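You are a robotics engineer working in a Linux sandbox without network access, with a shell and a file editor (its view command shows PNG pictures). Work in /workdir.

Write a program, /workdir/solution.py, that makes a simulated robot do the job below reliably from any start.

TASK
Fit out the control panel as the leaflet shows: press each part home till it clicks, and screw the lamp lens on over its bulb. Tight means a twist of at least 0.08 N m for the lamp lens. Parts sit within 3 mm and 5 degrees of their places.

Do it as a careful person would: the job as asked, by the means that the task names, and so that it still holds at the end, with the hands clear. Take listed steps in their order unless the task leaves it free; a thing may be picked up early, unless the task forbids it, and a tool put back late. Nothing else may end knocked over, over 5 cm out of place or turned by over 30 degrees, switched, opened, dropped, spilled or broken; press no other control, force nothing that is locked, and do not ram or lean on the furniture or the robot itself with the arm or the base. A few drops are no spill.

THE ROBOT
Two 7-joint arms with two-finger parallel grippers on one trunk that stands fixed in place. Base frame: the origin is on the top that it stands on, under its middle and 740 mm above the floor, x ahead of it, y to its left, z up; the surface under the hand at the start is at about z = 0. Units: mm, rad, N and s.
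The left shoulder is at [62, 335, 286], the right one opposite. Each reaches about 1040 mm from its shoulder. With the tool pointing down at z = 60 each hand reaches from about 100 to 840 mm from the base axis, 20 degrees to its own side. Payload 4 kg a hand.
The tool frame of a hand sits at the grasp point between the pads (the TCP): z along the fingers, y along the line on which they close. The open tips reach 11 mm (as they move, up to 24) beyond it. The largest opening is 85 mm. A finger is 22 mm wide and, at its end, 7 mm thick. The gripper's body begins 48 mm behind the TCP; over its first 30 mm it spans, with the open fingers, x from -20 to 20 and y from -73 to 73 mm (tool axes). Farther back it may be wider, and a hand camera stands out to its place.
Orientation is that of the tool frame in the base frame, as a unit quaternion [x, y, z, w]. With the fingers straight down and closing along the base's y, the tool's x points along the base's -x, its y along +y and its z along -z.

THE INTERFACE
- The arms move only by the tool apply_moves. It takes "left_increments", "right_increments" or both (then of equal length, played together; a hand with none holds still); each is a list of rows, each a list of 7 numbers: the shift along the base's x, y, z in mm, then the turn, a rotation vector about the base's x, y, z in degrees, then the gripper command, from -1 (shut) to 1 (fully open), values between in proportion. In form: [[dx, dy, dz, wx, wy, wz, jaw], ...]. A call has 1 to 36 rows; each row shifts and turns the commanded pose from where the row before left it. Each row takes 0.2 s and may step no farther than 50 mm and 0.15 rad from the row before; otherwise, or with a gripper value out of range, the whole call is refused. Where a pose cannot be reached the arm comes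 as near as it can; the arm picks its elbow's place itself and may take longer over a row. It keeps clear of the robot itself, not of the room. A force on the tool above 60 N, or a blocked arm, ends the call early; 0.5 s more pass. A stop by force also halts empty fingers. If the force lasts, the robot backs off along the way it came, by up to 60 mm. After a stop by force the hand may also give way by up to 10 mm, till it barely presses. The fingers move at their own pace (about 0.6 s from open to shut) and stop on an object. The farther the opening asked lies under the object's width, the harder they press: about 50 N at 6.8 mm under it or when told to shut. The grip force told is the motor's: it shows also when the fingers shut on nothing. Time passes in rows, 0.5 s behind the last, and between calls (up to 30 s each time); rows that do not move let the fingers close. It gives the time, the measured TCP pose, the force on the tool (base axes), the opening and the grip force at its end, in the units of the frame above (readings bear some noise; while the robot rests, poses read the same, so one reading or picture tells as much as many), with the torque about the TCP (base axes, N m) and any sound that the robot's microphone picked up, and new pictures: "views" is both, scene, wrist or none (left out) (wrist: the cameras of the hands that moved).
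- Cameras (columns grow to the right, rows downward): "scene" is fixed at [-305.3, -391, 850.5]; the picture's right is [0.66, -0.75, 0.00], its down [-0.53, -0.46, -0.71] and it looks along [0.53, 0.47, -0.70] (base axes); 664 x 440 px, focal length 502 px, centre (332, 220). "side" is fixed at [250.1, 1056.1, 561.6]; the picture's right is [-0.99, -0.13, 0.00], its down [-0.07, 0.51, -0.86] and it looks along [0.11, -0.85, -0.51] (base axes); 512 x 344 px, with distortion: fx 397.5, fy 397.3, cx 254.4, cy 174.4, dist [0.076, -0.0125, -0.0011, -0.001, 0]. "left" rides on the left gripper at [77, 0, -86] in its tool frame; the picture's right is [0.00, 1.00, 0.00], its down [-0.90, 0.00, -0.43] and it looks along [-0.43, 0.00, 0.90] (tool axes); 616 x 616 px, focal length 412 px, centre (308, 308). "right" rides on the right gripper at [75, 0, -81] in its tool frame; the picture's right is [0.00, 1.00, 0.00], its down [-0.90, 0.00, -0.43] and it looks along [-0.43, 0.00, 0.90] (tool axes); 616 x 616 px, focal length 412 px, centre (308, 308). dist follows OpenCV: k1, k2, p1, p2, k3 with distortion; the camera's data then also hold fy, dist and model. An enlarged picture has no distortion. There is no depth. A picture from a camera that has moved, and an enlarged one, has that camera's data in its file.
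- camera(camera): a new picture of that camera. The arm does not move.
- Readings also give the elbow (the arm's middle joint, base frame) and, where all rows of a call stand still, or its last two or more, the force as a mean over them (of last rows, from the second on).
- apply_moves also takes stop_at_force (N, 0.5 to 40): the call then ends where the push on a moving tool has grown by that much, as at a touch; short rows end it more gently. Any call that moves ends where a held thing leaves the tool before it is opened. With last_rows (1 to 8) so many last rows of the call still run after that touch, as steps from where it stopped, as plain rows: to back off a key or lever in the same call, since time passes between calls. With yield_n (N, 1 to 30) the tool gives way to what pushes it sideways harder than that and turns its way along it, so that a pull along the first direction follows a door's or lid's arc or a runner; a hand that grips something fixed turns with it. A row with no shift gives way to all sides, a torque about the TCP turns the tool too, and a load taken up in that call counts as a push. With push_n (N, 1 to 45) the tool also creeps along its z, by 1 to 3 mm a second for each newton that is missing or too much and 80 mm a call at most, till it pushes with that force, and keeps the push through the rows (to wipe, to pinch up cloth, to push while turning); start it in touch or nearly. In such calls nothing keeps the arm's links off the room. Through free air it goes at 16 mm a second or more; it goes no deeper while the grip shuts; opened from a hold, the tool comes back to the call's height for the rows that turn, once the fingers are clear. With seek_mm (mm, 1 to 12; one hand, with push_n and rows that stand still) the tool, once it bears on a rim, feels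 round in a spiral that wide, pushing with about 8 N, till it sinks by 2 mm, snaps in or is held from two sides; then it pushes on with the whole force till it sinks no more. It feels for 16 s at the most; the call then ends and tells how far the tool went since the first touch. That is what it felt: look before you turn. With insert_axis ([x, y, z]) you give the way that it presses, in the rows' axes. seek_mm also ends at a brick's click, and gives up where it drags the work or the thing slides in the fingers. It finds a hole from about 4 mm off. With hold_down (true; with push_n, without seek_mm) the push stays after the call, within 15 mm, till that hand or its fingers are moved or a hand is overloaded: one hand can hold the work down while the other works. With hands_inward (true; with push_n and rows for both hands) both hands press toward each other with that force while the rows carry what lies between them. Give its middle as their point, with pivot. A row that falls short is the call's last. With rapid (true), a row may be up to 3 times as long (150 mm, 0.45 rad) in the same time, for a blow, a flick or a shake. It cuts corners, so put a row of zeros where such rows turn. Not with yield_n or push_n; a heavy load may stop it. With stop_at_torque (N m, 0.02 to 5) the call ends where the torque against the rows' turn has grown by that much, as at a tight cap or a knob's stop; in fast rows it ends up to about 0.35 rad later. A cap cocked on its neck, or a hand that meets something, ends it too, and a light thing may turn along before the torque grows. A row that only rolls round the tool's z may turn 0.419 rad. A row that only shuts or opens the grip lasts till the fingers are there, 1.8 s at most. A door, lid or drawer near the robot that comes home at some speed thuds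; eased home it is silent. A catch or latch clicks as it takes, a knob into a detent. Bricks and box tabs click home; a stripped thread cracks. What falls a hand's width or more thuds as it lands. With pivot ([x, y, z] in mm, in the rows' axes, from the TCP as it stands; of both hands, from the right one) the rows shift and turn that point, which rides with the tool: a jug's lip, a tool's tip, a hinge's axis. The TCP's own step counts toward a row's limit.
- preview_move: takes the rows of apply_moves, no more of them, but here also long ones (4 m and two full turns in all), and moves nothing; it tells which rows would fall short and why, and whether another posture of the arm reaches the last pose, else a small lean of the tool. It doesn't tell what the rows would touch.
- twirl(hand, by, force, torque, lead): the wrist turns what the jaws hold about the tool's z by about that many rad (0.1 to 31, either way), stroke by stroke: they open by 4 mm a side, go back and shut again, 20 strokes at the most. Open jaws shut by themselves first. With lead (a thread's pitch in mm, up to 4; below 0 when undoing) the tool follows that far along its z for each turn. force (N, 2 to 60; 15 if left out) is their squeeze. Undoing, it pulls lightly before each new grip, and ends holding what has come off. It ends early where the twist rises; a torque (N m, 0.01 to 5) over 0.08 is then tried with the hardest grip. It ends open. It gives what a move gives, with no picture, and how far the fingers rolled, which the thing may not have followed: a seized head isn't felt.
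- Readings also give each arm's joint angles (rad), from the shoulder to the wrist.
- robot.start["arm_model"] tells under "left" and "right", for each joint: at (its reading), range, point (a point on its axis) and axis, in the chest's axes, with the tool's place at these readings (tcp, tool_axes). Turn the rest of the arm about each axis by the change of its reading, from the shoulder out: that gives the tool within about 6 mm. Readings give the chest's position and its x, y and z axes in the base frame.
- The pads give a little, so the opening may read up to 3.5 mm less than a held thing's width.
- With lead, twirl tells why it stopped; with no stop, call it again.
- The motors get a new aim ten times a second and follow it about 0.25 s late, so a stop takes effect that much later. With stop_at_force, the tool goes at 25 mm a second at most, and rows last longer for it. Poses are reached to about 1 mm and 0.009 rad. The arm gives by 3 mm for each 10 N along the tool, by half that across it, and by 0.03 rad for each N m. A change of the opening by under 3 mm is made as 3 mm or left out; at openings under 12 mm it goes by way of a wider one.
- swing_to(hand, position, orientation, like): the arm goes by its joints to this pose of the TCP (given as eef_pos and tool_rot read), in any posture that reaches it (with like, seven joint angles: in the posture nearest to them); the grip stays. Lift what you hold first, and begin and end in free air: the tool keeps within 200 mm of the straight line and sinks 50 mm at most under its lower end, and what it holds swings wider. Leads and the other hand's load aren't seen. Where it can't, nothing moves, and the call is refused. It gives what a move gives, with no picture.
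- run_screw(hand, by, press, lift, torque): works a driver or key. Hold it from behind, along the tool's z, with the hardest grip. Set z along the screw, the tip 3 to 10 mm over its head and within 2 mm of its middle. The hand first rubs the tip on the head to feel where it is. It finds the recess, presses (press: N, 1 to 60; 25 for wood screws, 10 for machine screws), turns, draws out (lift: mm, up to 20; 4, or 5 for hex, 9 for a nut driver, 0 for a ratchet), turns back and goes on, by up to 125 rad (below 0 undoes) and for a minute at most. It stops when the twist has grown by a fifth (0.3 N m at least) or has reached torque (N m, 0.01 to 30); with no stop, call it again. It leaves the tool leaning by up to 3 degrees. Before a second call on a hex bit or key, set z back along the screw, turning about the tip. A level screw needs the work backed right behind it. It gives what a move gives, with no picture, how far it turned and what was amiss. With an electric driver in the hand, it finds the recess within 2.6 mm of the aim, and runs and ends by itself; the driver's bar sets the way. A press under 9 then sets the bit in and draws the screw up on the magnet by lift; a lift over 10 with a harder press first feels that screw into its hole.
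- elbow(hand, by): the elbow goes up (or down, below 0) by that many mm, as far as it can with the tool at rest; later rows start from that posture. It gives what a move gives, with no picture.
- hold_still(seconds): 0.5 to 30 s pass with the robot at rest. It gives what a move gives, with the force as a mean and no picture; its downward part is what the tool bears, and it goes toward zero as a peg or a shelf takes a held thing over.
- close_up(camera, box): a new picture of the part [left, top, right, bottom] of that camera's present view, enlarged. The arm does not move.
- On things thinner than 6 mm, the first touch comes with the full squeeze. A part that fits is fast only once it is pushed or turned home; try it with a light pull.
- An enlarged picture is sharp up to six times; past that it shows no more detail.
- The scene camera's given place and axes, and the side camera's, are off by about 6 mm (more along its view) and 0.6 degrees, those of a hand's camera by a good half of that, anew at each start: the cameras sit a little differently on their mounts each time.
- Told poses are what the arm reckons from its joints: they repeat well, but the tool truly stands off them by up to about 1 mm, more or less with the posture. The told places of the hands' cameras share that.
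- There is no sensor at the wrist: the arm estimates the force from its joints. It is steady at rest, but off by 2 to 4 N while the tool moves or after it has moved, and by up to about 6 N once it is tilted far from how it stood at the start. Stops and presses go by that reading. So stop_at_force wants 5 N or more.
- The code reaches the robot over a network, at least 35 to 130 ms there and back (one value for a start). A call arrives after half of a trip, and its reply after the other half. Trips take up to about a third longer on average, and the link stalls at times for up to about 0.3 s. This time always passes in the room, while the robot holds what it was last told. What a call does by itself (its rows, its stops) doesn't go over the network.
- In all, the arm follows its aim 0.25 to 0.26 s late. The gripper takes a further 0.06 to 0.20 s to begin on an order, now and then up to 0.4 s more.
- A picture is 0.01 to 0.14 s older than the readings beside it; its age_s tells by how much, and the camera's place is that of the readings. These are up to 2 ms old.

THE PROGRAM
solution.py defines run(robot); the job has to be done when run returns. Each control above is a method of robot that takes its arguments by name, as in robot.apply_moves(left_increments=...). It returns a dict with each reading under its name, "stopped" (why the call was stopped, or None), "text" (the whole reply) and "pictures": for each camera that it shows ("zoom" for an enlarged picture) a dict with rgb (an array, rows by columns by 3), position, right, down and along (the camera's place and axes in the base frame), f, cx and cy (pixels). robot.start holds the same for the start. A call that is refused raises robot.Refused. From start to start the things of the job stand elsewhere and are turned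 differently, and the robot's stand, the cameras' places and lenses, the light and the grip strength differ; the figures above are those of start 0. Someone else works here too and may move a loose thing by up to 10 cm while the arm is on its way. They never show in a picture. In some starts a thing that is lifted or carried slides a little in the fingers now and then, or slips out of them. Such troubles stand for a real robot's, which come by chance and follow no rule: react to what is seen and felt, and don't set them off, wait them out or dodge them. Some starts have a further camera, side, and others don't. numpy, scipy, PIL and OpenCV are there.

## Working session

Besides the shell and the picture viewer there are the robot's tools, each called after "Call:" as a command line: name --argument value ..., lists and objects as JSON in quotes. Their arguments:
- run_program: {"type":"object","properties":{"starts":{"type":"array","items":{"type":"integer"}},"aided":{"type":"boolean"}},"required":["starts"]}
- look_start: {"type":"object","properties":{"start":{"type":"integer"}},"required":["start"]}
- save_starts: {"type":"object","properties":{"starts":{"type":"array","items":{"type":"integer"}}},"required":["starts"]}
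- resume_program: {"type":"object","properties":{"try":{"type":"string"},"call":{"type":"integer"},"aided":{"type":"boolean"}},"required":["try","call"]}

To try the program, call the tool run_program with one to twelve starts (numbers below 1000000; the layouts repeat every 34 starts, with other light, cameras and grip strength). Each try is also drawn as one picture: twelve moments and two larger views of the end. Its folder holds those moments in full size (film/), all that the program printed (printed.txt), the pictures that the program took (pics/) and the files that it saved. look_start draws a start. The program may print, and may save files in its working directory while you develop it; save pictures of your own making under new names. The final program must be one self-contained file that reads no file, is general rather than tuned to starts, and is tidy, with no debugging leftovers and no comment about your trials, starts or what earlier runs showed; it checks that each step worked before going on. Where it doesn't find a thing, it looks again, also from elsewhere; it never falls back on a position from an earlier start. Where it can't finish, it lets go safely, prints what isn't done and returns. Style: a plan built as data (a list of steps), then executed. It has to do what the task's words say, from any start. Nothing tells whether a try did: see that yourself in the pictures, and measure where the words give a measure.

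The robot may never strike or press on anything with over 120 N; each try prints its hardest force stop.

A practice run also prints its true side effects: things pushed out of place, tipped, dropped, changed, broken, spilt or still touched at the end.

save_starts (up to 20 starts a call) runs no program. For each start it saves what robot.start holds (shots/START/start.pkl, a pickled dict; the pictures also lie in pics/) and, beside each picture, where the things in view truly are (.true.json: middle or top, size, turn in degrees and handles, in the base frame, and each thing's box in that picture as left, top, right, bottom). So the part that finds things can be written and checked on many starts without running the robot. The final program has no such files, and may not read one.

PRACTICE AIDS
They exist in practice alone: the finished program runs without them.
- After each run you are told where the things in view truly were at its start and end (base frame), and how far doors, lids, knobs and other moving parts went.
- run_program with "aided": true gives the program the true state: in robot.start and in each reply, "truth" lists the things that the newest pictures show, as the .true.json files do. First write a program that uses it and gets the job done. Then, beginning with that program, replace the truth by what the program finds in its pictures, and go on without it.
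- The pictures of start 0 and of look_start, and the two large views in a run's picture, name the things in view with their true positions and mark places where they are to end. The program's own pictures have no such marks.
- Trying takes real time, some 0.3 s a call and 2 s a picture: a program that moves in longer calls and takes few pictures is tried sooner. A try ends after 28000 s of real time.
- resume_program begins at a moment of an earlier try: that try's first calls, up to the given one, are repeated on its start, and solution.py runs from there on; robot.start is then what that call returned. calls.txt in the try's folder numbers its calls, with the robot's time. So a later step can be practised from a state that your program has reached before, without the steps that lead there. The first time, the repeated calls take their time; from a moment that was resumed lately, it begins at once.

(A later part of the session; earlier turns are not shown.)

```bash
cd /workdir && cat src/70_eyes.py src/90_job.py
```

```text
CLEAR_SIGHT = unit([-0.2, 0, 1])
AHEAD, ACROSS = (180, 150, 210), (90, -90, 60, -60)
FIRST_LOOKS = ((310, 110, (90, 135)), (330, 300, (180, 135)), (200, 0, (180, 90)))


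class Eyes:
    """Takes pictures with the hands' cameras and keeps the knowledge of the bench up to date."""

    def __init__(self, rig, bench):
        self.rig, self.bench, self.cameras = rig, bench, {}
        for hand in HANDS:
            view = View(rig.reading["pictures"][hand], hand, 1e3)
            self.cameras[hand] = Camera(inverse(rig.tool(hand)) @ view.told, view.f, view.centre, view.rgb)

    def look(self, hand, spot=None, radius=0.0):
        """A view of everything, or an enlarged one of what lies around a spot."""
        rig, camera = self.rig, self.cameras[hand]
        rig.call("hold_still", seconds=0.5)
        box, distance = np.r_[0, 0, camera.size], 480.0
        if spot is not None:
            pixel, distance = camera.project(apply(camera.pose @ inverse(rig.tool(hand) @ camera.pose @ self.bench.mounts[hand]), spot))
            half = int(np.clip(radius * camera.f / distance, 52, camera.size.min() / 2))
            pixel = np.clip(pixel.round(), half, camera.size - half)
            box = np.r_[pixel - half, pixel + half]
        view = View(rig.robot.close_up(camera=hand, box=[int(side) for side in box])["pictures"]["zoom"], hand, distance)
        view.robot = screens(rig.own_blocks())
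        return view

    def face(self, spot, distance, hands, yaws, tilt=0.0):
        """Bring one of these hands' cameras to where it sees the spot above the fingers; gives the hand or None."""
        options, fixed = [], self.rig.fixed()
        for lean in (tilt, tilt - 35, tilt + 25):
            for hand, yaw in itertools.product(hands, yaws):
                R = turn(Z, yaw) @ DOWN @ turn(Y, -lean)
                tool = pose(R, spot - R @ (self.cameras[hand].eye + distance * CLEAR_SIGHT))
                free = clearance(placed(tool, self.rig.hand_blocks(hand)), np.vstack([fixed, LOW_AIR]), 30)[0] > 25
                if free and self.in_sight(spot, tool, hand) and (best := self.rig.posture_for(hand, [tool], fixed)):
                    options.append((best[0] + max(-SIDE[hand] * tool[1, 3], 0) / 100, hand, tool))
            if options:
                break
        for _, hand, tool in sorted(options, key=lambda option: option[0])[:2]:
            try:
                self.rig.visit(hand, [tool])
                self.rig.set_jaw(hand, OPEN)
                other = self.rig.body(OTHER[hand], self.rig.joints(OTHER[hand]))
                if clearance(other, rod(spot, tool[:3, 3], 1)[None], 100)[0] < 0.25 * distance:
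                    self.rig.park(OTHER[hand])
                return hand
            except Trouble:
                continue
        return None

    def in_sight(self, spot, tool, hand):
        """Whether neither the leaflet nor the robot's stand would hide the spot."""
        eye = apply(tool, self.cameras[hand].eye)
        tall = np.vstack([TRUNK, self.rig.columns] + [thing.blocks for thing in self.bench.furniture[:1]])
        return clearance(rod(eye, spot + 45 * unit(eye - spot), 1)[None], tall, 1)[0] > 0

    def find_panel(self):
        views = []
        for x, y, yaws in FIRST_LOOKS:
            for hand in HANDS:
                if self.face(np.array([x, SIDE[hand] * y, 0.0]), 480, [hand], [SIDE[hand] * yaw for yaw in yaws]):
                    views.append(self.look(hand))
            if views and self.bench.find_panel(views):
                return views
        raise Missing("the panel is nowhere to be seen")

    def sweep(self, stations):
        """Views of places on the bench, each given with the camera's distance, the hand's yaws and its tilt."""
        views = []
        for place, distance, yaws, tilt in stations:
            if hand := self.face(place, distance, HANDS, yaws, tilt):
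                views.append(self.look(hand))
        return views

    def stations(self, places, distance, yaws, tilt=0.0):
        """Stations for a sweep over places that are given from the panel's middle."""
        return [(apply(self.bench.panel.pose, (x, y, 0)), distance, yaws, tilt) for x, y in places]

    def overview(self):
        stations = []
        for s in (1, -1):
            stations += self.stations([(150, s * 110), (-190, s * 150), (-190, s * 440), (110, s * 420)], 480, AHEAD)
            stations += self.stations([(-20, s * 400)], 480, ACROSS[:2])
        return stations

    def survey(self):
        """Find the panel, calibrate the cameras on it, and find the furniture and the parts."""
        bench = self.bench
        views = self.find_panel()
        for hand in HANDS:
            s = SIDE[hand]
            for x, y, yaw in ((0, 0, s * 90), (-20, s * 70, 180), (0, -s * 20, -s * 90)):
                if self.face(apply(bench.panel.pose, (x, y, 20)), 300, [hand], (yaw, yaw - 25, yaw + 25)):
                    views.append(self.look(hand))
        bench.calibrate(views)
        views += self.sweep(self.overview())
        bench.find_furniture(views)
        self.confirm(bench.find_parts(views))

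    def confirm(self, finds):
        """Take a close look at the best of some faint finds, and add those that prove to be missing parts."""
        bench, tried = self.bench, []
        for part in finds:
            fresh = all(np.linalg.norm(part.middle - place) > 20 for kind, place in tried if kind == part.kind)
            if len(tried) < 6 and fresh and bench.missing(part.kind) and bench.plausible(part):
                tried.append((part.kind, part.middle))
                if view := self.study(part, []):
                    T, share = pinpoint(part.model, part.pose, bench.prepare([view]))
                    part.pose = tidied(part.kind, bench.settled(part, T, view.eye))
                    if bench.trust(part.model, T, share, [view]) > 0.85 and share > 0.6 and bench.plausible(part):
                        bench.adopt(part)
                    else:
                        bench.refuted.append(tried[-1])

    def tours(self):
        """Sweeps for a search: around the leads, in the panel, over the whole bench, and from ever other sides."""
        leads, self.bench.leads = self.bench.leads[-2:], []
        yield [(lead, 330, yaws, 0) for lead in leads for yaws in (AHEAD + (0,), ACROSS, (135, -135, 45, -45))]
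        yield [station for yaws in (AHEAD, (90, 60), (-90, -60)) for station in self.stations([(0, 80), (0, -80)], 250, yaws)]
        yield self.overview() + self.stations([(0, 0)], 400, AHEAD)
        rows = [[(x, y) for y in range(-540, 541, 216)] for x in (190, -30, -230)]
        for yaws, tilt in ((AHEAD, 0), (ACROSS, 15), ((135, -135, 0), 25)):
            yield self.stations(rows[0] + rows[1][::-1] + rows[2], 330, yaws, tilt)

    def search(self, kinds):
        """Look till no part of these kinds is missing, or there is nowhere left to look."""
        for stations in self.tours():
            if not any(map(self.bench.missing, kinds)):
                break
            if views := self.sweep(stations):
                self.bench.review(views)
                self.confirm(self.bench.find_parts(views))

    def study(self, part, seen):
        """A close view of a part from above, from a side that the views so far lack; or None."""
        ways = [np.degrees(np.arctan2(*(view.eye - part.middle)[1::-1])) + 180 for view in seen]
        yaws = sorted(range(0, 360, 45), key=lambda yaw: sum(math.cos(math.radians(yaw - way)) for way in ways))
        for distance, choice in itertools.product((230, 320), (yaws[:3], yaws)):
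            if hand := self.face(part.middle, distance, HANDS, choice):
                return self.look(hand, part.middle, part.model.radius + 30)
        return None
PATIENCE, ROUNDS = 12, 2
Step = collections.namedtuple("Step", "name action arguments needs")


def plan():
    """The job as a list of steps, in the leaflet's order; each names the steps that it can't do without."""
    steps = [Step("survey the bench", Work.survey, (), ())]
    for kind, seats in SEATS.items():
        for number in range(len(seats)):
            name = f"{kind} {number + 1} of {len(seats)}" if len(seats) > 1 else f"the {kind}"
            if kind == "lens":
                steps.append(Step(f"screw on {name}", Work.fit_part, (kind, number, Work.screw_home), (steps[0].name, "press in the bulb")))
            else:
                steps.append(Step(f"press in {name}", Work.fit_part, (kind, number, Work.press_home), (steps[0].name,)))
    return steps + [Step("take the hands clear", Work.retire, (), ())]


def carry_out(work, step):
    """Try a step till it works; gives None then, and otherwise the last reason why it didn't."""
    reason, patience = None, PATIENCE
    work.rig.barred.clear()
    while patience > 0:
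        try:
            if reason:
                work.recover()
            step.action(work, *step.arguments)
            return None
        except Trouble as trouble:
            reason, patience = str(trouble), patience - trouble.cost
            print(f"{step.name}: {reason}")
    with contextlib.suppress(Trouble):
        work.recover()
    return reason


def run(robot):
    """Work through the plan; if anything stays undone, go through it again. Steps that are done do nothing."""
    work, undone = Work(robot), {}
    for _ in range(ROUNDS):
        undone = {}
        for step in plan():
            lacking = [name for name in step.needs if name in undone]
            if reason := f"it needs the step '{lacking[0]}'" if lacking else carry_out(work, step):
                undone[step.name] = reason
        if not undone:
            break
    print("Not done: " + "; ".join(f"{name} ({reason})" for name, reason in undone.items()) if undone else "The panel is fitted out.")
```

```bash
cd /workdir && cat src/80_work.py src/55_bench.py
```

```text
PUSHES = (20, 32, 45)
LENS_PITCH, LENS_TURNS, LENS_TORQUE = 1.5, 3, 0.14


class Work:
    """Picks parts up, passes them from hand to hand and fits them."""

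    def __init__(self, robot):
        self.bench = Bench()
        self.rig = Rig(robot, self.bench.room)
        self.eyes = Eyes(self.rig, self.bench)

    def survey(self):
        if not self.bench.furniture:
            self.eyes.survey()
            self.eyes.search(SEATS)

    def choices(self, part, seat=None, without=()):
        return Choices(self.rig, self.bench, part, seat, without)

    def note_grip(self, part):
        part.grip["pose"] = inverse(part.pose) @ self.rig.tool(part.hand)

    def grasp(self, part, hand, grip, outer):
        """Come in from the outer pose to a grip on the part, and close the fingers on it."""
        rig, tool = self.rig, part.pose @ grip["pose"]
        rig.mind_exit(hand, outer, tool)
        if rig.feel(hand, tool, 9) > 3:
            rig.barred.append((hand, tool))
            part.margin = min(part.margin + 1, 4)
            raise Trouble(f"the {hand} hand met something on its way to the {part.kind}")
        if not (5 if grip["rough"] else grip["width"] - 4.5) < rig.set_jaw(hand, 0) < grip["width"] + 2.5:
            rig.barred.append((hand, tool))
            if not part.hand:
                self.bench.lose(part)
            raise Trouble(f"the {hand} hand closed to {rig.width(hand):.0f} mm, not on the {part.kind} as planned")
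        rig.loads.pop(part.hand, None)
        part.hand, part.grip, rig.loads[hand] = hand, grip.copy(), part
        part.grip["pose"] = grip["pose"] @ nudge(step_of(inverse(tool) @ rig.tool(hand)) * [1, 0, 1, 0, 1, 0])
        if grip["rough"]:
            part.grip["width"] = rig.width(hand)

    def release(self, part):
        hand, part.hand = part.hand, None
        del self.rig.loads[hand]
        self.rig.set_jaw(hand, part.grip["width"] + 10)
        return hand

    def inspect(self, part, views):
        """Measure a part that lies about; where the views leave doubt, look from other sides too."""
        bench = self.bench
        while True:
            bench.prepare(views[-3:], [part])
            T, share = pinpoint(part.model, part.pose, views[-3:])
            trust = bench.trust(part.model, T, share, views[-3:])
            part.certain = trust > 0.9 and share > 0.7
            if part.certain or trust < 0.35 or len(views) > 2 or not (view := self.eyes.study(part, views)):
                break
            views.append(view)
        if trust < 0.5 or share < 0.53:
            bench.refute(part)
            raise Trouble(f"the {part.kind} isn't where it was")
        if part.model.upright and T[2, 2] > 0.985:
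            T = centred(part.model, HERE[None, :3, :3], apply(T, part.model.middle))[0]
        part.pose = tidied(part.kind, bench.settled(part, T, views[-1].eye))

    def inspect_held(self, part, views):
        """Measure where a part sits between the fingers."""
        axes, model = self.rig.tool(part.hand)[:3, :3], part.model
        for view in views:
            view.open_light = False
        self.bench.prepare(views, [part])
        T, share = track(model, part.pose, views, axes, spread_of((1.5, 0.7, 1.5), (1.5, 2.5, 1.5)))
        if part.kind == "timer":
            T, share = flipped(model, T, views)
        if share < 0.72:
            slid = [track(model, part.pose, views, axes, spread_of((mm, 0.7, mm), (1.5, 2 * mm, 1.5))) for mm in (4, 8)]
            T, share = max([(T, share + 0.08)] + slid, key=lambda found: found[1])
        if self.bench.trust(model, T, share, views) < 0.45:
            raise Trouble(f"the {part.kind} can't be made out in the hand")
        part.pose = tidied(part.kind, T, part.pose)
        self.note_grip(part)

    def pick_up(self, part, seat=None):
        """Look at a part from close by and take it."""
        rig, views, hand = self.rig, [], None
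        for _ in range(5):
            choices = self.choices(part, seat)
            choice = choices.pick(hand)
            if choice:
                looked, (hand, grip, _) = hand, choice
                chain = pick_chain(part.pose @ grip["pose"])
                if hand == looked and alike(chain[0], rig.tool(hand), 40, 25):
                    rig.visit(hand, chain)
                    rig.set_jaw(hand, grip["width"] + 2 * widest_spare(grip, part.pose, choices.obstacles))
                    self.grasp(part, hand, grip, chain[0])
                    return rig.withdraw(hand)
                rig.set_jaw(hand, max(PEEP, grip["width"] + 16))
                rig.visit(hand, chain)
                view = self.eyes.look(hand, part.middle, part.model.radius + 30)
            elif len(views) > 1 or not (view := self.eyes.study(part, views)):
                break
            views.append(view)
            self.inspect(part, views)
        raise Cramped(f"the fingers find no room at the {part.kind}")

    def pass_over(self, part, seat):
        """The other hand takes the part by its top; gives whether there was a way."""
        rig, giver, taker, like = self.rig, part.hand, OTHER[part.hand], None
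        for _ in range(4):
            choices = self.choices(part, seat)
            if not (taking := choices.takeover(taker, part.grip, like)):
                break
            grip, width = taking[1], part.grip["width"]
            if like is not None and turn_between(grip["pose"], like) < 25:
                outer = backed(part.pose @ grip["pose"], STAND_OFF)
                rig.set_jaw(taker, grip["width"] + 9)
                rig.glide(taker, outer)
                self.grasp(part, taker, grip, outer)
                del rig.exits[taker]
                rig.mind_exit(giver, backed(rig.tool(giver), 70), rig.tool(giver))
                rig.set_jaw(giver, width + 9)
                rig.withdraw(giver)
                return True
            if (meeting := choices.meeting(giver, grip)) is None:
                break
            rig.visit(giver, [meeting, backed(meeting, 70)])
            rig.set_jaw(taker, max(PEEP, grip["width"] + 30))
            rig.visit(taker, [backed(part.pose @ grip["pose"], STAND_OFF + 15), part.pose @ grip["pose"]], meeting=True)
            self.inspect_held(part, [self.eyes.look(hand, part.middle, part.model.radius + 15) for hand in (giver, taker)])
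            like = inverse(part.pose) @ rig.tool(taker)
        return False

    def put_down(self, part):
        """Lay the part on a free spot of the bench."""
        rig, hand = self.rig, part.hand
        tool = self.choices(part, self.bench.vacancy(part.kind)).resting()
        if tool is None:
            raise Trouble(f"there is no room to lay the {part.kind} down")
        chain = pick_chain(tool)
        rig.visit(hand, chain)
        rig.mind_exit(hand, *chain)
        rig.feel(hand, backed(tool, 10), 8)
        if rig.feel(hand, raised(tool, -1.5), 6, 2) > 9:
            rig.barred.append((hand, tool))
            raise Trouble(f"something lies where the {part.kind} was to go")
        part.shifts, part.margin = part.shifts + 1, MARGIN
        rig.withdraw(self.release(part))

    def aim(self, part, home):
        """Measure the part in the hand and its seat in one view; gives the part's pose when it is home."""
        bench = self.bench
        view = self.eyes.look(part.hand, (part.middle + home[:3, 3]) / 2, 62)
        self.inspect_held(part, [view])
        bench.prepare([view])
        panel, _ = fit(bench.panel_model, bench.panel.pose, [view], (2.5, 1.5, 1, 0.6), spread_of(1.0, 0.2), home)
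        return tidied(part.kind, panel @ inverse(bench.panel.pose) @ home, part.pose)

    def offer(self, part, home):
        """Carry the part to its seat and lower it till it bears; gives its measured pose at home."""
        rig, hand, lead = self.rig, part.hand, LEAD_IN[part.kind]
        chain = seat_chain(part.kind, home @ part.grip["pose"])
        rig.visit(hand, chain)
        rig.mind_exit(hand, *chain)
        rig.glide(hand, raised(chain[1], lead + 12))
        home = self.aim(part, home)
        tool = home @ part.grip["pose"]
        if not alike(tool, chain[1], 5, 5):
            raise Trouble(f"the {part.kind} has shifted in the fingers")
        rig.glide(hand, raised(tool, lead + 4))
        rig.feel(hand, raised(tool, -3), 10, 2)
        if part.tries > 1 and part.pose[2, 3] - home[2, 3] > lead - 1.5:
            rig.press(hand, 15, seek_mm=3)
        return home

    def push(self, hand, clicks, rim=np.inf):
        """Push down ever harder, unless the hand stays above a rim; gives whether there has been a click since that count."""
        rig = self.rig
        for force in PUSHES:
            if rig.clicks == clicks and (force == PUSHES[0] or rig.tool(hand)[2, 3] < rim):
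                rig.press(hand, force)
        rig.press(hand, 6)
        return rig.clicks > clicks

    def touch(self, hand, chain):
        """Set shut fingertips on something from above."""
        rig = self.rig
        rig.visit(hand, chain)
        rig.set_jaw(hand, 0)
        rig.mind_exit(hand, *chain[:2])
        rig.feel(hand, raised(chain[1], 16), 10)
        rig.feel(hand, raised(chain[1], -4), 6, 2)

    def tamp(self, part, clicks):
        """Press on the top of a part with shut fingertips till it clicks."""
        rig, touch = self.rig, self.choices(part).touching(apply(part.pose, Z * part.model.high[2]), 0 * Z)
        if touch:
            hand, tool = touch
            self.touch(hand, [raised(tool, 70), tool])
            if not self.push(hand, clicks):
                rig.play(hand, between(rig.tool(hand), raised(rig.tool(hand), -16), 2))
            rig.withdraw(hand)

    def drag(self, part, hand, tool, way):
        """Draw a part along with fingertips that press lightly on its top."""
        self.touch(hand, [raised(tool, 70), tool, shift(*way) @ tool])
        self.rig.press(hand, 8, way)
        part.pose = shift(*0.8 * way) @ part.pose
        self.rig.withdraw(hand)

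    def sits(self, part, hand):
        """Look whether the part is in its seat; gives by how much it stands proud."""
        bench, home = self.bench, part.pose
        self.rig.set_jaw(hand, max(PEEP, self.rig.width(hand)))
        view = self.eyes.look(hand, part.middle, 62)
        bench.prepare([view])
        panel, _ = fit(bench.panel_model, bench.panel.pose, [view], (2.5, 1.5, 1, 0.6), spread_of(1.0, 0.2), home)
        home = panel @ inverse(bench.panel.pose) @ home
        bench.prepare([view], [part])
        T, share = track(part.model, home, [view], home[:3, :3], spread_of((0.4, 0.4, 3), 1))
        miss = step_of(inverse(home) @ tidied(part.kind, T, home))
        if bench.trust(part.model, T, share, [view]) < 0.4 or np.linalg.norm(miss[:2]) > 3 or np.linalg.norm(miss[3:]) > 0.09:
            raise Trouble(f"the {part.kind} doesn't sit in its seat")
        return miss[2]

    def press_home(self, part, home, number):
        """Press a part into its seat till it clicks: in the grip first, then with the fingertips."""
        rig, hand, lead, clicks = self.rig, part.hand, LEAD_IN[part.kind], self.rig.clicks
        home = self.offer(part, home)
        clicked = self.push(hand, clicks, (home @ part.grip["pose"])[2, 3] + lead - 1)
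        if not clicked:
            home = self.aim(part, home)
            if not alike(part.pose, raised(home, lead / 2 - 2), lead / 2 + 0.5, 5):
                raise Trouble(f"the {part.kind} won't go into its seat")
        self.release(part)
        part.pose, part.seat = home, number if clicked else None
        rig.withdraw(hand)
        if not clicked:
            self.tamp(part, clicks)
            if rig.clicks == clicks:
                raise Trouble(f"the {part.kind} won't click home")
            part.seat = number

    def screw_home(self, part, home, number):
        """Set the lens on its thread and turn it down till it is tight."""
        home = self.offer(part, home)
        if 7 < part.pose[2, 3] - home[2, 3] < 12:
            self.rig.press(part.hand, 8)
        if part.pose[2, 3] - home[2, 3] > 8.7:
            raise Trouble("the lens won't go over the bulb")
        rig, hand, tool = self.rig, part.hand, self.rig.tool(part.hand)
        upright = pose(frame(-Z, tool[:3, 1]), np.r_[home[:2, 3], tool[2, 3]])
        if alike(tool, upright, 2, 3):
            del rig.loads[hand]
            part.hand = None
        else:
            self.release(part)
            rig.glide(hand, upright)
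        part.pose, rolled = home, 0.0
        while rolled < 2.2 * LENS_TURNS * math.tau:
            twirl = rig.twirl(hand, 12, torque=LENS_TORQUE, lead=LENS_PITCH)
            rolled += max(twirl["fingers rolled"], 1)
            if twirl["stopped"]:
                break
        tight = "twist" in (twirl["stopped"] or "") and rolled > 0.75 * LENS_TURNS * math.tau
        if not tight:
            rig.twirl(hand, -min(rolled, LENS_TURNS * math.tau) - 3, lead=-LENS_PITCH)
        rig.set_jaw(hand, part.grip["width"] + 12)
        rig.withdraw(hand)
        if not tight or self.sits(part, hand) > 0.8 * LENS_TURNS * LENS_PITCH:
            raise Trouble("the lens didn't come tight on its thread")
        part.seat = number

    def make_room(self, part, seat):
        """Lay aside a loose neighbour that leaves the fingers no room at a part, or else drag the part away."""
        for other in self.bench.loose():
            near = other is not part and np.linalg.norm(other.middle - part.middle) < 110
            if near and self.choices(part, seat, [other]).pick() and self.choices(other).pick():
                self.pick_up(other)
                return self.put_down(other)
        if dragging := self.choices(part, seat).dragging():
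            return self.drag(part, *dragging)
        if not part.certain:
            self.bench.refute(part)
        raise Cramped(f"no room can be made at the {part.kind}")

    def free(self, part, seat=None):
        """Pick a part up, making room at it where there is none."""
        for _ in range(2):
            try:
                return self.pick_up(part, seat)
            except Cramped:
                part.margin = max(part.margin - 0.7, -0.7)
                self.make_room(part, seat)
        return self.pick_up(part, seat)

    def next_part(self, kind):
        """The loose part of a kind that is best fitted next."""
        bench = self.bench
        if bench.leads or not bench.loose(kind):
            self.eyes.search([kind] if bench.missing(kind) else SEATS)
        if not bench.loose(kind):
            bench.refuted.clear()
            raise Missing(f"no {kind} is to be seen")
        return min(bench.loose(kind), key=lambda part: (not part.hand, part.tries, not bench.in_panel(part)))

    def fit_part(self, kind, number, fasten):
        """Bring a part of this kind to one of its seats and fasten it there."""
        bench = self.bench
        if any((part.kind, part.seat) == (kind, number) for part in bench.parts):
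< truncated lines 311-400 >
...t is known of the bench: the panel, the furniture around it and the parts."""

    def __init__(self):
        self.models = {kind: Model(solids, 120 if kind == "bulb" else 240, "button" in kind)
                       for kind, solids in part_solids().items()}
        self.panel_model = Model(panel_solids(), 1000)
        self.panel, self.furniture, self.parts, self.lost, self.leads, self.refuted = None, [], [], [], [], []
        self.mounts = {hand: np.eye(4) for hand in HANDS}
        self.casts = {hand: np.zeros(2) for hand in HANDS}

    def things(self, without=()):
        return [thing for thing in [self.panel] + self.furniture + self.parts if thing and thing not in without]

    def obstacles(self, without=()):
        return np.vstack([thing.blocks for thing in self.things(without) if not thing.hand])

    def room(self):
        """Everything that the arms must keep clear of."""
        if not self.furniture:
            return np.vstack([TOP, UNSEEN])
        return np.vstack([TOP, placed(self.panel.pose, SURROUNDINGS), self.obstacles()])

    def seat(self, kind, number):
        return self.panel.pose @ shift(*SEATS[kind][number])

    def vacancy(self, kind):
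        """The first seat for this kind of part that is still empty."""
        taken = [part.seat for part in self.parts if part.kind == kind]
        return self.seat(kind, min(set(range(len(SEATS[kind]))) - set(taken)))

    def loose(self, kind=None):
        return [part for part in self.parts if part.seat is None and kind in (None, part.kind)]

    def in_panel(self, part):
        return not part.hand and (np.abs(apply(inverse(self.panel.pose), part.middle)[:2]) < (118, 165)).all()

    def lose(self, part):
        """Forget a part, but not where to begin looking for it."""
        self.parts.remove(part)
        self.lost.append(part)
        self.leads.append(part.middle * [1, 1, 0])

    def adopt(self, part):
        """Add a part; if it was lost at this place, it keeps its record."""
        for old in self.lost:
            if old.kind == part.kind and np.linalg.norm(old.middle - part.middle) < 20:
                part.tries, part.shifts, part.margin = old.tries, old.shifts, old.margin
        self.parts.append(part)

    def refute(self, part):
        """Forget a part, and ask for better proof before believing in one at its place again."""
        self.refuted.append((part.kind, part.middle))
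        self.lose(part)

    def scenery(self, without=()):
        if self.panel:
            top = [box("wood", *(BENCH_LOW + BENCH_HIGH) / 2, -30, (*(BENCH_HIGH - BENCH_LOW), 30))], self.panel.pose
        else:
            top = [box("wood", 330, 0, -30, (700, 1000, 30))], HERE
        return [top] + [(thing.model.solids, thing.pose) for thing in self.things(without)]

    def prepare(self, views, without=()):
        """Bring views up to date with the calibration and with what is known."""
        for view in views:
            view.cast = self.casts.get(view.hand, view.cast)
            view.mounted(self.mounts.get(view.hand, HERE)).expect(self.scenery(without))
        return views

    def balance(self, views, material):
        """Learn the colour cast of each camera from a material that fills much of its pictures."""
        for hand in {view.hand for view in views}:
            own = [view for view in views if view.hand == hand]
            hues = np.vstack([np.dstack(view.tones()[:2])[view.label == MATERIALS.index(material)] for view in own])
            hues, cast = hues - COLOURS[material][:2], np.zeros(2)
            for tolerance in (0.18, 0.12, 0.1, 0.08):
                alike = hues[np.linalg.norm(hues - cast, axis=1) < tolerance]
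                cast = np.median(alike, axis=0) if len(alike) > 2000 else cast
            self.casts[hand] = own[0].cast + cast

    def find_panel(self, views):
        self.balance(self.prepare(views), "wood")
        self.prepare(views)
        model, poses = self.panel_model, flat_poses(np.arange(200, 451, 14), np.arange(-400, 401, 14), (-12, 0, 12))
        poses, _ = climb(model, best_poses(model, poses, views, 12), views, spread_of((8, 8, 0), (0, 0, 5)), keep=0.7)
        if max(self.panel_in(view, poses[0])[1] for view in views) > 0.5:
            self.panel = Thing("panel", model, poses[0])
        return self.panel

    def panel_in(self, view, T):
        """The panel's pose as one view has it, and the share of its edges that show."""
        if evidence(self.panel_model, T[None], view)[2, 0] < 15000:
            return T, 0
        poses, _ = climb(self.panel_model, [T] * 5, [view], spread_of((6, 6, 10), (0.3, 0.3, 1)), 11, 24, keep=0.8)
        return fit(self.panel_model, poses[0], [view], (3, 2, 1.5, 1), spread_of(10, 1))

    def calibrate(self, views):
        """Find the panel's exact pose together with the true places of the hands' cameras."""
        T, used, found = self.panel.pose, [], []
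        for view in self.prepare(views, [self.panel]):
            seen, share = self.panel_in(view, T)
            if share > 0.5:
                used.append(view)
                found.append(find_edges(self.panel_model, seen, view, 1))
        for view in used:
            view.mounted(HERE)
        self.panel.pose, state = adjust(found, used, T, T, spread_of((30, 30, 1.5), (0.1, 0.1, 10)),
                                        (30, 10, 3, 1, 0.5, 0.3, 0.3), mounts=True)
        self.mounts = {"left": nudge(state[-12:-6]), "right": nudge(state[-6:])}
        self.balance(self.prepare(used), "grey")
        return used

    def find_furniture(self, views):
        """The leaflet behind the panel and the wooden holder on either side of it."""
        self.furniture = []
        self.prepare(views)
        for kind, solids, xs, ys in (("leaflet", leaflet_solids(), (120, 260), (-160, 160)),
                                     ("holder", holder_solids(140), (-160, 120), (230, 450)),
                                     ("holder", holder_solids(124), (-120, 160), (-450, -230))):
            model = Model(solids, 500)
            poses = self.panel.pose @ flat_poses(np.arange(*xs, 12), np.arange(*ys, 12), (-16, -8, 0, 8, 16))
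            near = self.best_views(views, model, self.panel.pose @ shift(np.mean(xs), np.mean(ys)), 5)
            poses, _ = climb(model, best_poses(model, poses, near, 24), near, spread_of((9, 9, 0), (0, 0, 4)), 10, keep=0.8)
            poses = poses[0] @ flat_poses(np.arange(-27, 28, 3), np.arange(-27, 28, 3), np.arange(-4.5, 5, 1.5))
            colours, edges, _ = sum(evidence(model, poses, view) for view in views[-12:])
            T, _ = fit(model, poses[np.argmax(edges + colours / 30)], views[-12:], (3, 2, 1.5), spread_of((5, 5, 0.1), (0.05, 0.05, 3)))
            self.furniture.append(Thing(kind, model, T))

    @staticmethod
    def best_views(views, model, T, count):
        """The views that show most of a thing at this pose, with different directions preferred."""
        middle = apply(T, model.middle)
        ways = unit([view.eye - middle for view in views])
        points = apply(T, model.points[::4]) * [1, 1, 0] + Z * np.maximum(apply(T, model.points[::4])[:, 2:], 3)
        shown = np.array([view.lookup(points)[1].mean() for view in views])
        merit = shown ** 3 * [view.f / np.linalg.norm(view.eye - middle) for view in views] * (shown > 0.25)
        chosen = []
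        while len(chosen) < count and merit.max() > 0:
            chosen.append(views[merit.argmax()])
            way, merit[merit.argmax()] = ways[merit.argmax()], 0
            merit *= np.clip(np.linalg.norm(ways - way, axis=1) / 0.5, 0.3, 1)
        return chosen

    def blobs(self, kind, views, count):
        """Places where the views agree on the colour of this kind of part."""
        model, step = self.models[kind], 4.0
        grid = grid_of(*(np.arange(a, b, step) for a, b in zip(BENCH_LOW, BENCH_HIGH - 40)), model.size.min() * 0.7 + np.array([0, 13, 26]))
        grid = apply(self.panel.pose, grid)
        total, seen = np.zeros((2, *grid.shape[:-1]), np.float32)
        for view in views:
            gain = FAVOUR[MATERIALS.index(model.solids[0].material), 2:4].max(0).take(view.tone) - view.usual
            width = max(3, round(0.6 * np.median(model.size) * view.scale))
            pixel, shown = view.lookup(grid)
            total += shown * np.maximum(cv2.blur(np.maximum(gain, -0.6), (width, width)), -0.5)[pixel]
            seen += shown
        mean = total / (seen + 0.7)
        level, mean, places = mean.argmax(2), mean.max(2), []
        while len(places) < count and mean.max() > 0.15:
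            i, j = np.unravel_index(mean.argmax(), mean.shape)
            places.append(grid[i, j, level[i, j]])
            mean[np.linalg.norm(grid[:, :, 0, :2] - places[-1][:2], axis=2) < max(14, 0.75 * model.radius)] = 0
        return places

    @staticmethod
    def trust(model, T, share, views):
        """How well the views bear out a pose; parts that are truly there come to about 1."""
        colours, edges, area = sum(evidence(model, T[None], view) for view in views)[:, 0]
        return 0.5 * colours / (area + 100) + 0.8 * share

    def missing(self, kind):
        return len(SEATS[kind]) - sum(part.kind == kind for part in self.parts)

    def comb(self, kind, views, count):
        """Places in the panel and on the holders where the outline of this kind of part shows best."""
        model, seeds = self.models[kind], []
        for thing in [self.panel] + [thing for thing in self.furniture if thing.kind == "holder"]:
            step = 1.5 + model.radius / 10
            spots = grid_of(*(np.arange(a - 8, b + 8, step) for a, b in zip(thing.model.low[:2], thing.model.high[:2])), [0]).reshape(-1, 3)
            for solid in thing.model.solids:
                spots[(np.abs(spots - solid.block[:3])[:, :2] < (solid.high - solid.low)[:2] / 2 + 2).all(1) & (spots[:, 2] < solid.high[2]), 2] = solid.high[2]
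            spots = apply(thing.pose, spots + Z * model.size.min() / 2)
            for tile in np.array_split(spots, 1 + len(spots) // 1500):
                near = self.best_views(views, model, pose(None, tile.mean(0)), 3)
                turns = np.array([turn(Z, yaw) @ turn(Y, 90) for yaw in range(0, 360, 30)])
                if near:
                    poses = best_poses(model, centred(model, np.tile(turns, (len(tile), 1, 1)), tile.repeat(len(turns), 0)), near, 25)
                    poses, scores = climb(model, poses, near, spread_of(2.5, 12), 6, 16)
                    seeds += [(score / len(near), apply(T, model.middle)) for score, T in zip(scores, poses)]
        places = []
        for _, place in sorted(seeds, key=lambda seed: -seed[0]):
            if len(places) < count and all(np.linalg.norm(place - other) > model.radius for other in places):
                places.append(place)
        return places

    def plausible(self, part):
        """Whether a part rests on something without being inside it, or in the shade under the leaflet."""
        x, y, _ = apply(inverse(self.furniture[0].pose), part.middle)
        if x > 25 and abs(y) < 205:
            return False
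        others = self.things([part])
        hard = np.vstack([thing.blocks for thing in others if thing.kind not in ("leaflet", "holder")])
        lowest = apply(part.pose, part.model.corners)[:, 2].min()
        touch = clearance(part.blocks, np.vstack([thing.blocks for thing in others]), 10)[0]
        return clearance(part.blocks[:1], hard, 1)[0] > -4 and min(lowest, touch) < 5

    def ground(self, points):
        """The height of the wide, level face that lies under each point."""
        levels = np.zeros(len(points))
        for thing in [self.panel] + self.furniture[1:]:
            local = apply(inverse(thing.pose), points)
            for solid in thing.model.solids:
                if (solid.high - solid.low)[:2].prod() > 5000:
                    over = (np.abs(local - solid.block[:3]) < solid.block[12:15] - 2)[:, :2].all(1) & (local[:, 2] > solid.high[2] - 6)
                    levels[over] = np.maximum(levels[over], apply(thing.pose, solid.high)[2])
        return levels

    def settled(self, part, T, eye):
        """Views leave the distance in doubt: the pose slid along the line of sight onto the ground, if it lies there."""
        way, corners = unit(eye - apply(T, part.model.middle)), apply(T, part.model.corners)
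        lowest = (corners[:, 2] - self.ground(corners)).min()
        down = shift(*-way * lowest / max(way[2], 0.5)) @ T
        free = lowest < 0 or clearance(placed(down, part.model.blocks[:1]), self.obstacles([part]), 1)[0] > -1
        return down if abs(lowest) < 8 and free else T

    def review(self, views):
        """Forget the loose parts that fresh views don't show where they were."""
        self.prepare(views, self.loose())
        for part in self.loose():
            near = [view for view in self.best_views(views, part.model, part.pose, 3) if view.lookup(part.middle + 10 * Z)[1]]
            if near and not part.hand:
                poses, _ = climb(part.model, [part.pose] * 3, near, spread_of(2, 4), 5, 16)
                if self.trust(part.model, *sharpen(part.model, poses[:1], near), near) < 0.45:
                    self.lose(part)

    def find_parts(self, views):
        """Add the parts that the views show and that are not known yet; the plainest colours come last.
        Gives the finds that were too faint to be added."""
        self.prepare(views)
        plain, faint = ("timer", "fuse", "black button", "bulb"), []
        for kinds, search, least in ((("relay", "red button", "lens", "link plug", "green button"), self.blobs, 0.65),
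                                     (plain[:2], self.blobs, 0.7), (plain[2:], self.blobs, 0.85), (plain, self.comb, 0.6)):
            found = []
            for kind in filter(self.missing, kinds):
                model = self.models[kind]
                for place in search(kind, views, self.missing(kind) + 3):
                    near = self.best_views(views, model, pose(None, place - model.middle), 4)
                    if near:
                        T, share = locate(model, place, near)
                        found.append((self.trust(model, T, share, near) - 0.1 * (len(near) < 2), Thing(kind, model, tidied(kind, T))))
            for trust, part in sorted(found, key=lambda entry: -entry[0]):
                doubt = any(kind == part.kind and np.linalg.norm(place - part.middle) < 20 for kind, place in self.refuted)
                if trust > least + 0.4 * doubt and self.missing(part.kind) and self.plausible(part):
                    self.adopt(part)
                    for view in views:
                        view.draw(part.model.solids, part.pose)
                elif trust > 0.5 and not doubt:
                    faint.append((trust, part))
            for view in views:
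                view.explain()
        return [part for _, part in sorted(faint, key=lambda entry: -entry[0])]
```

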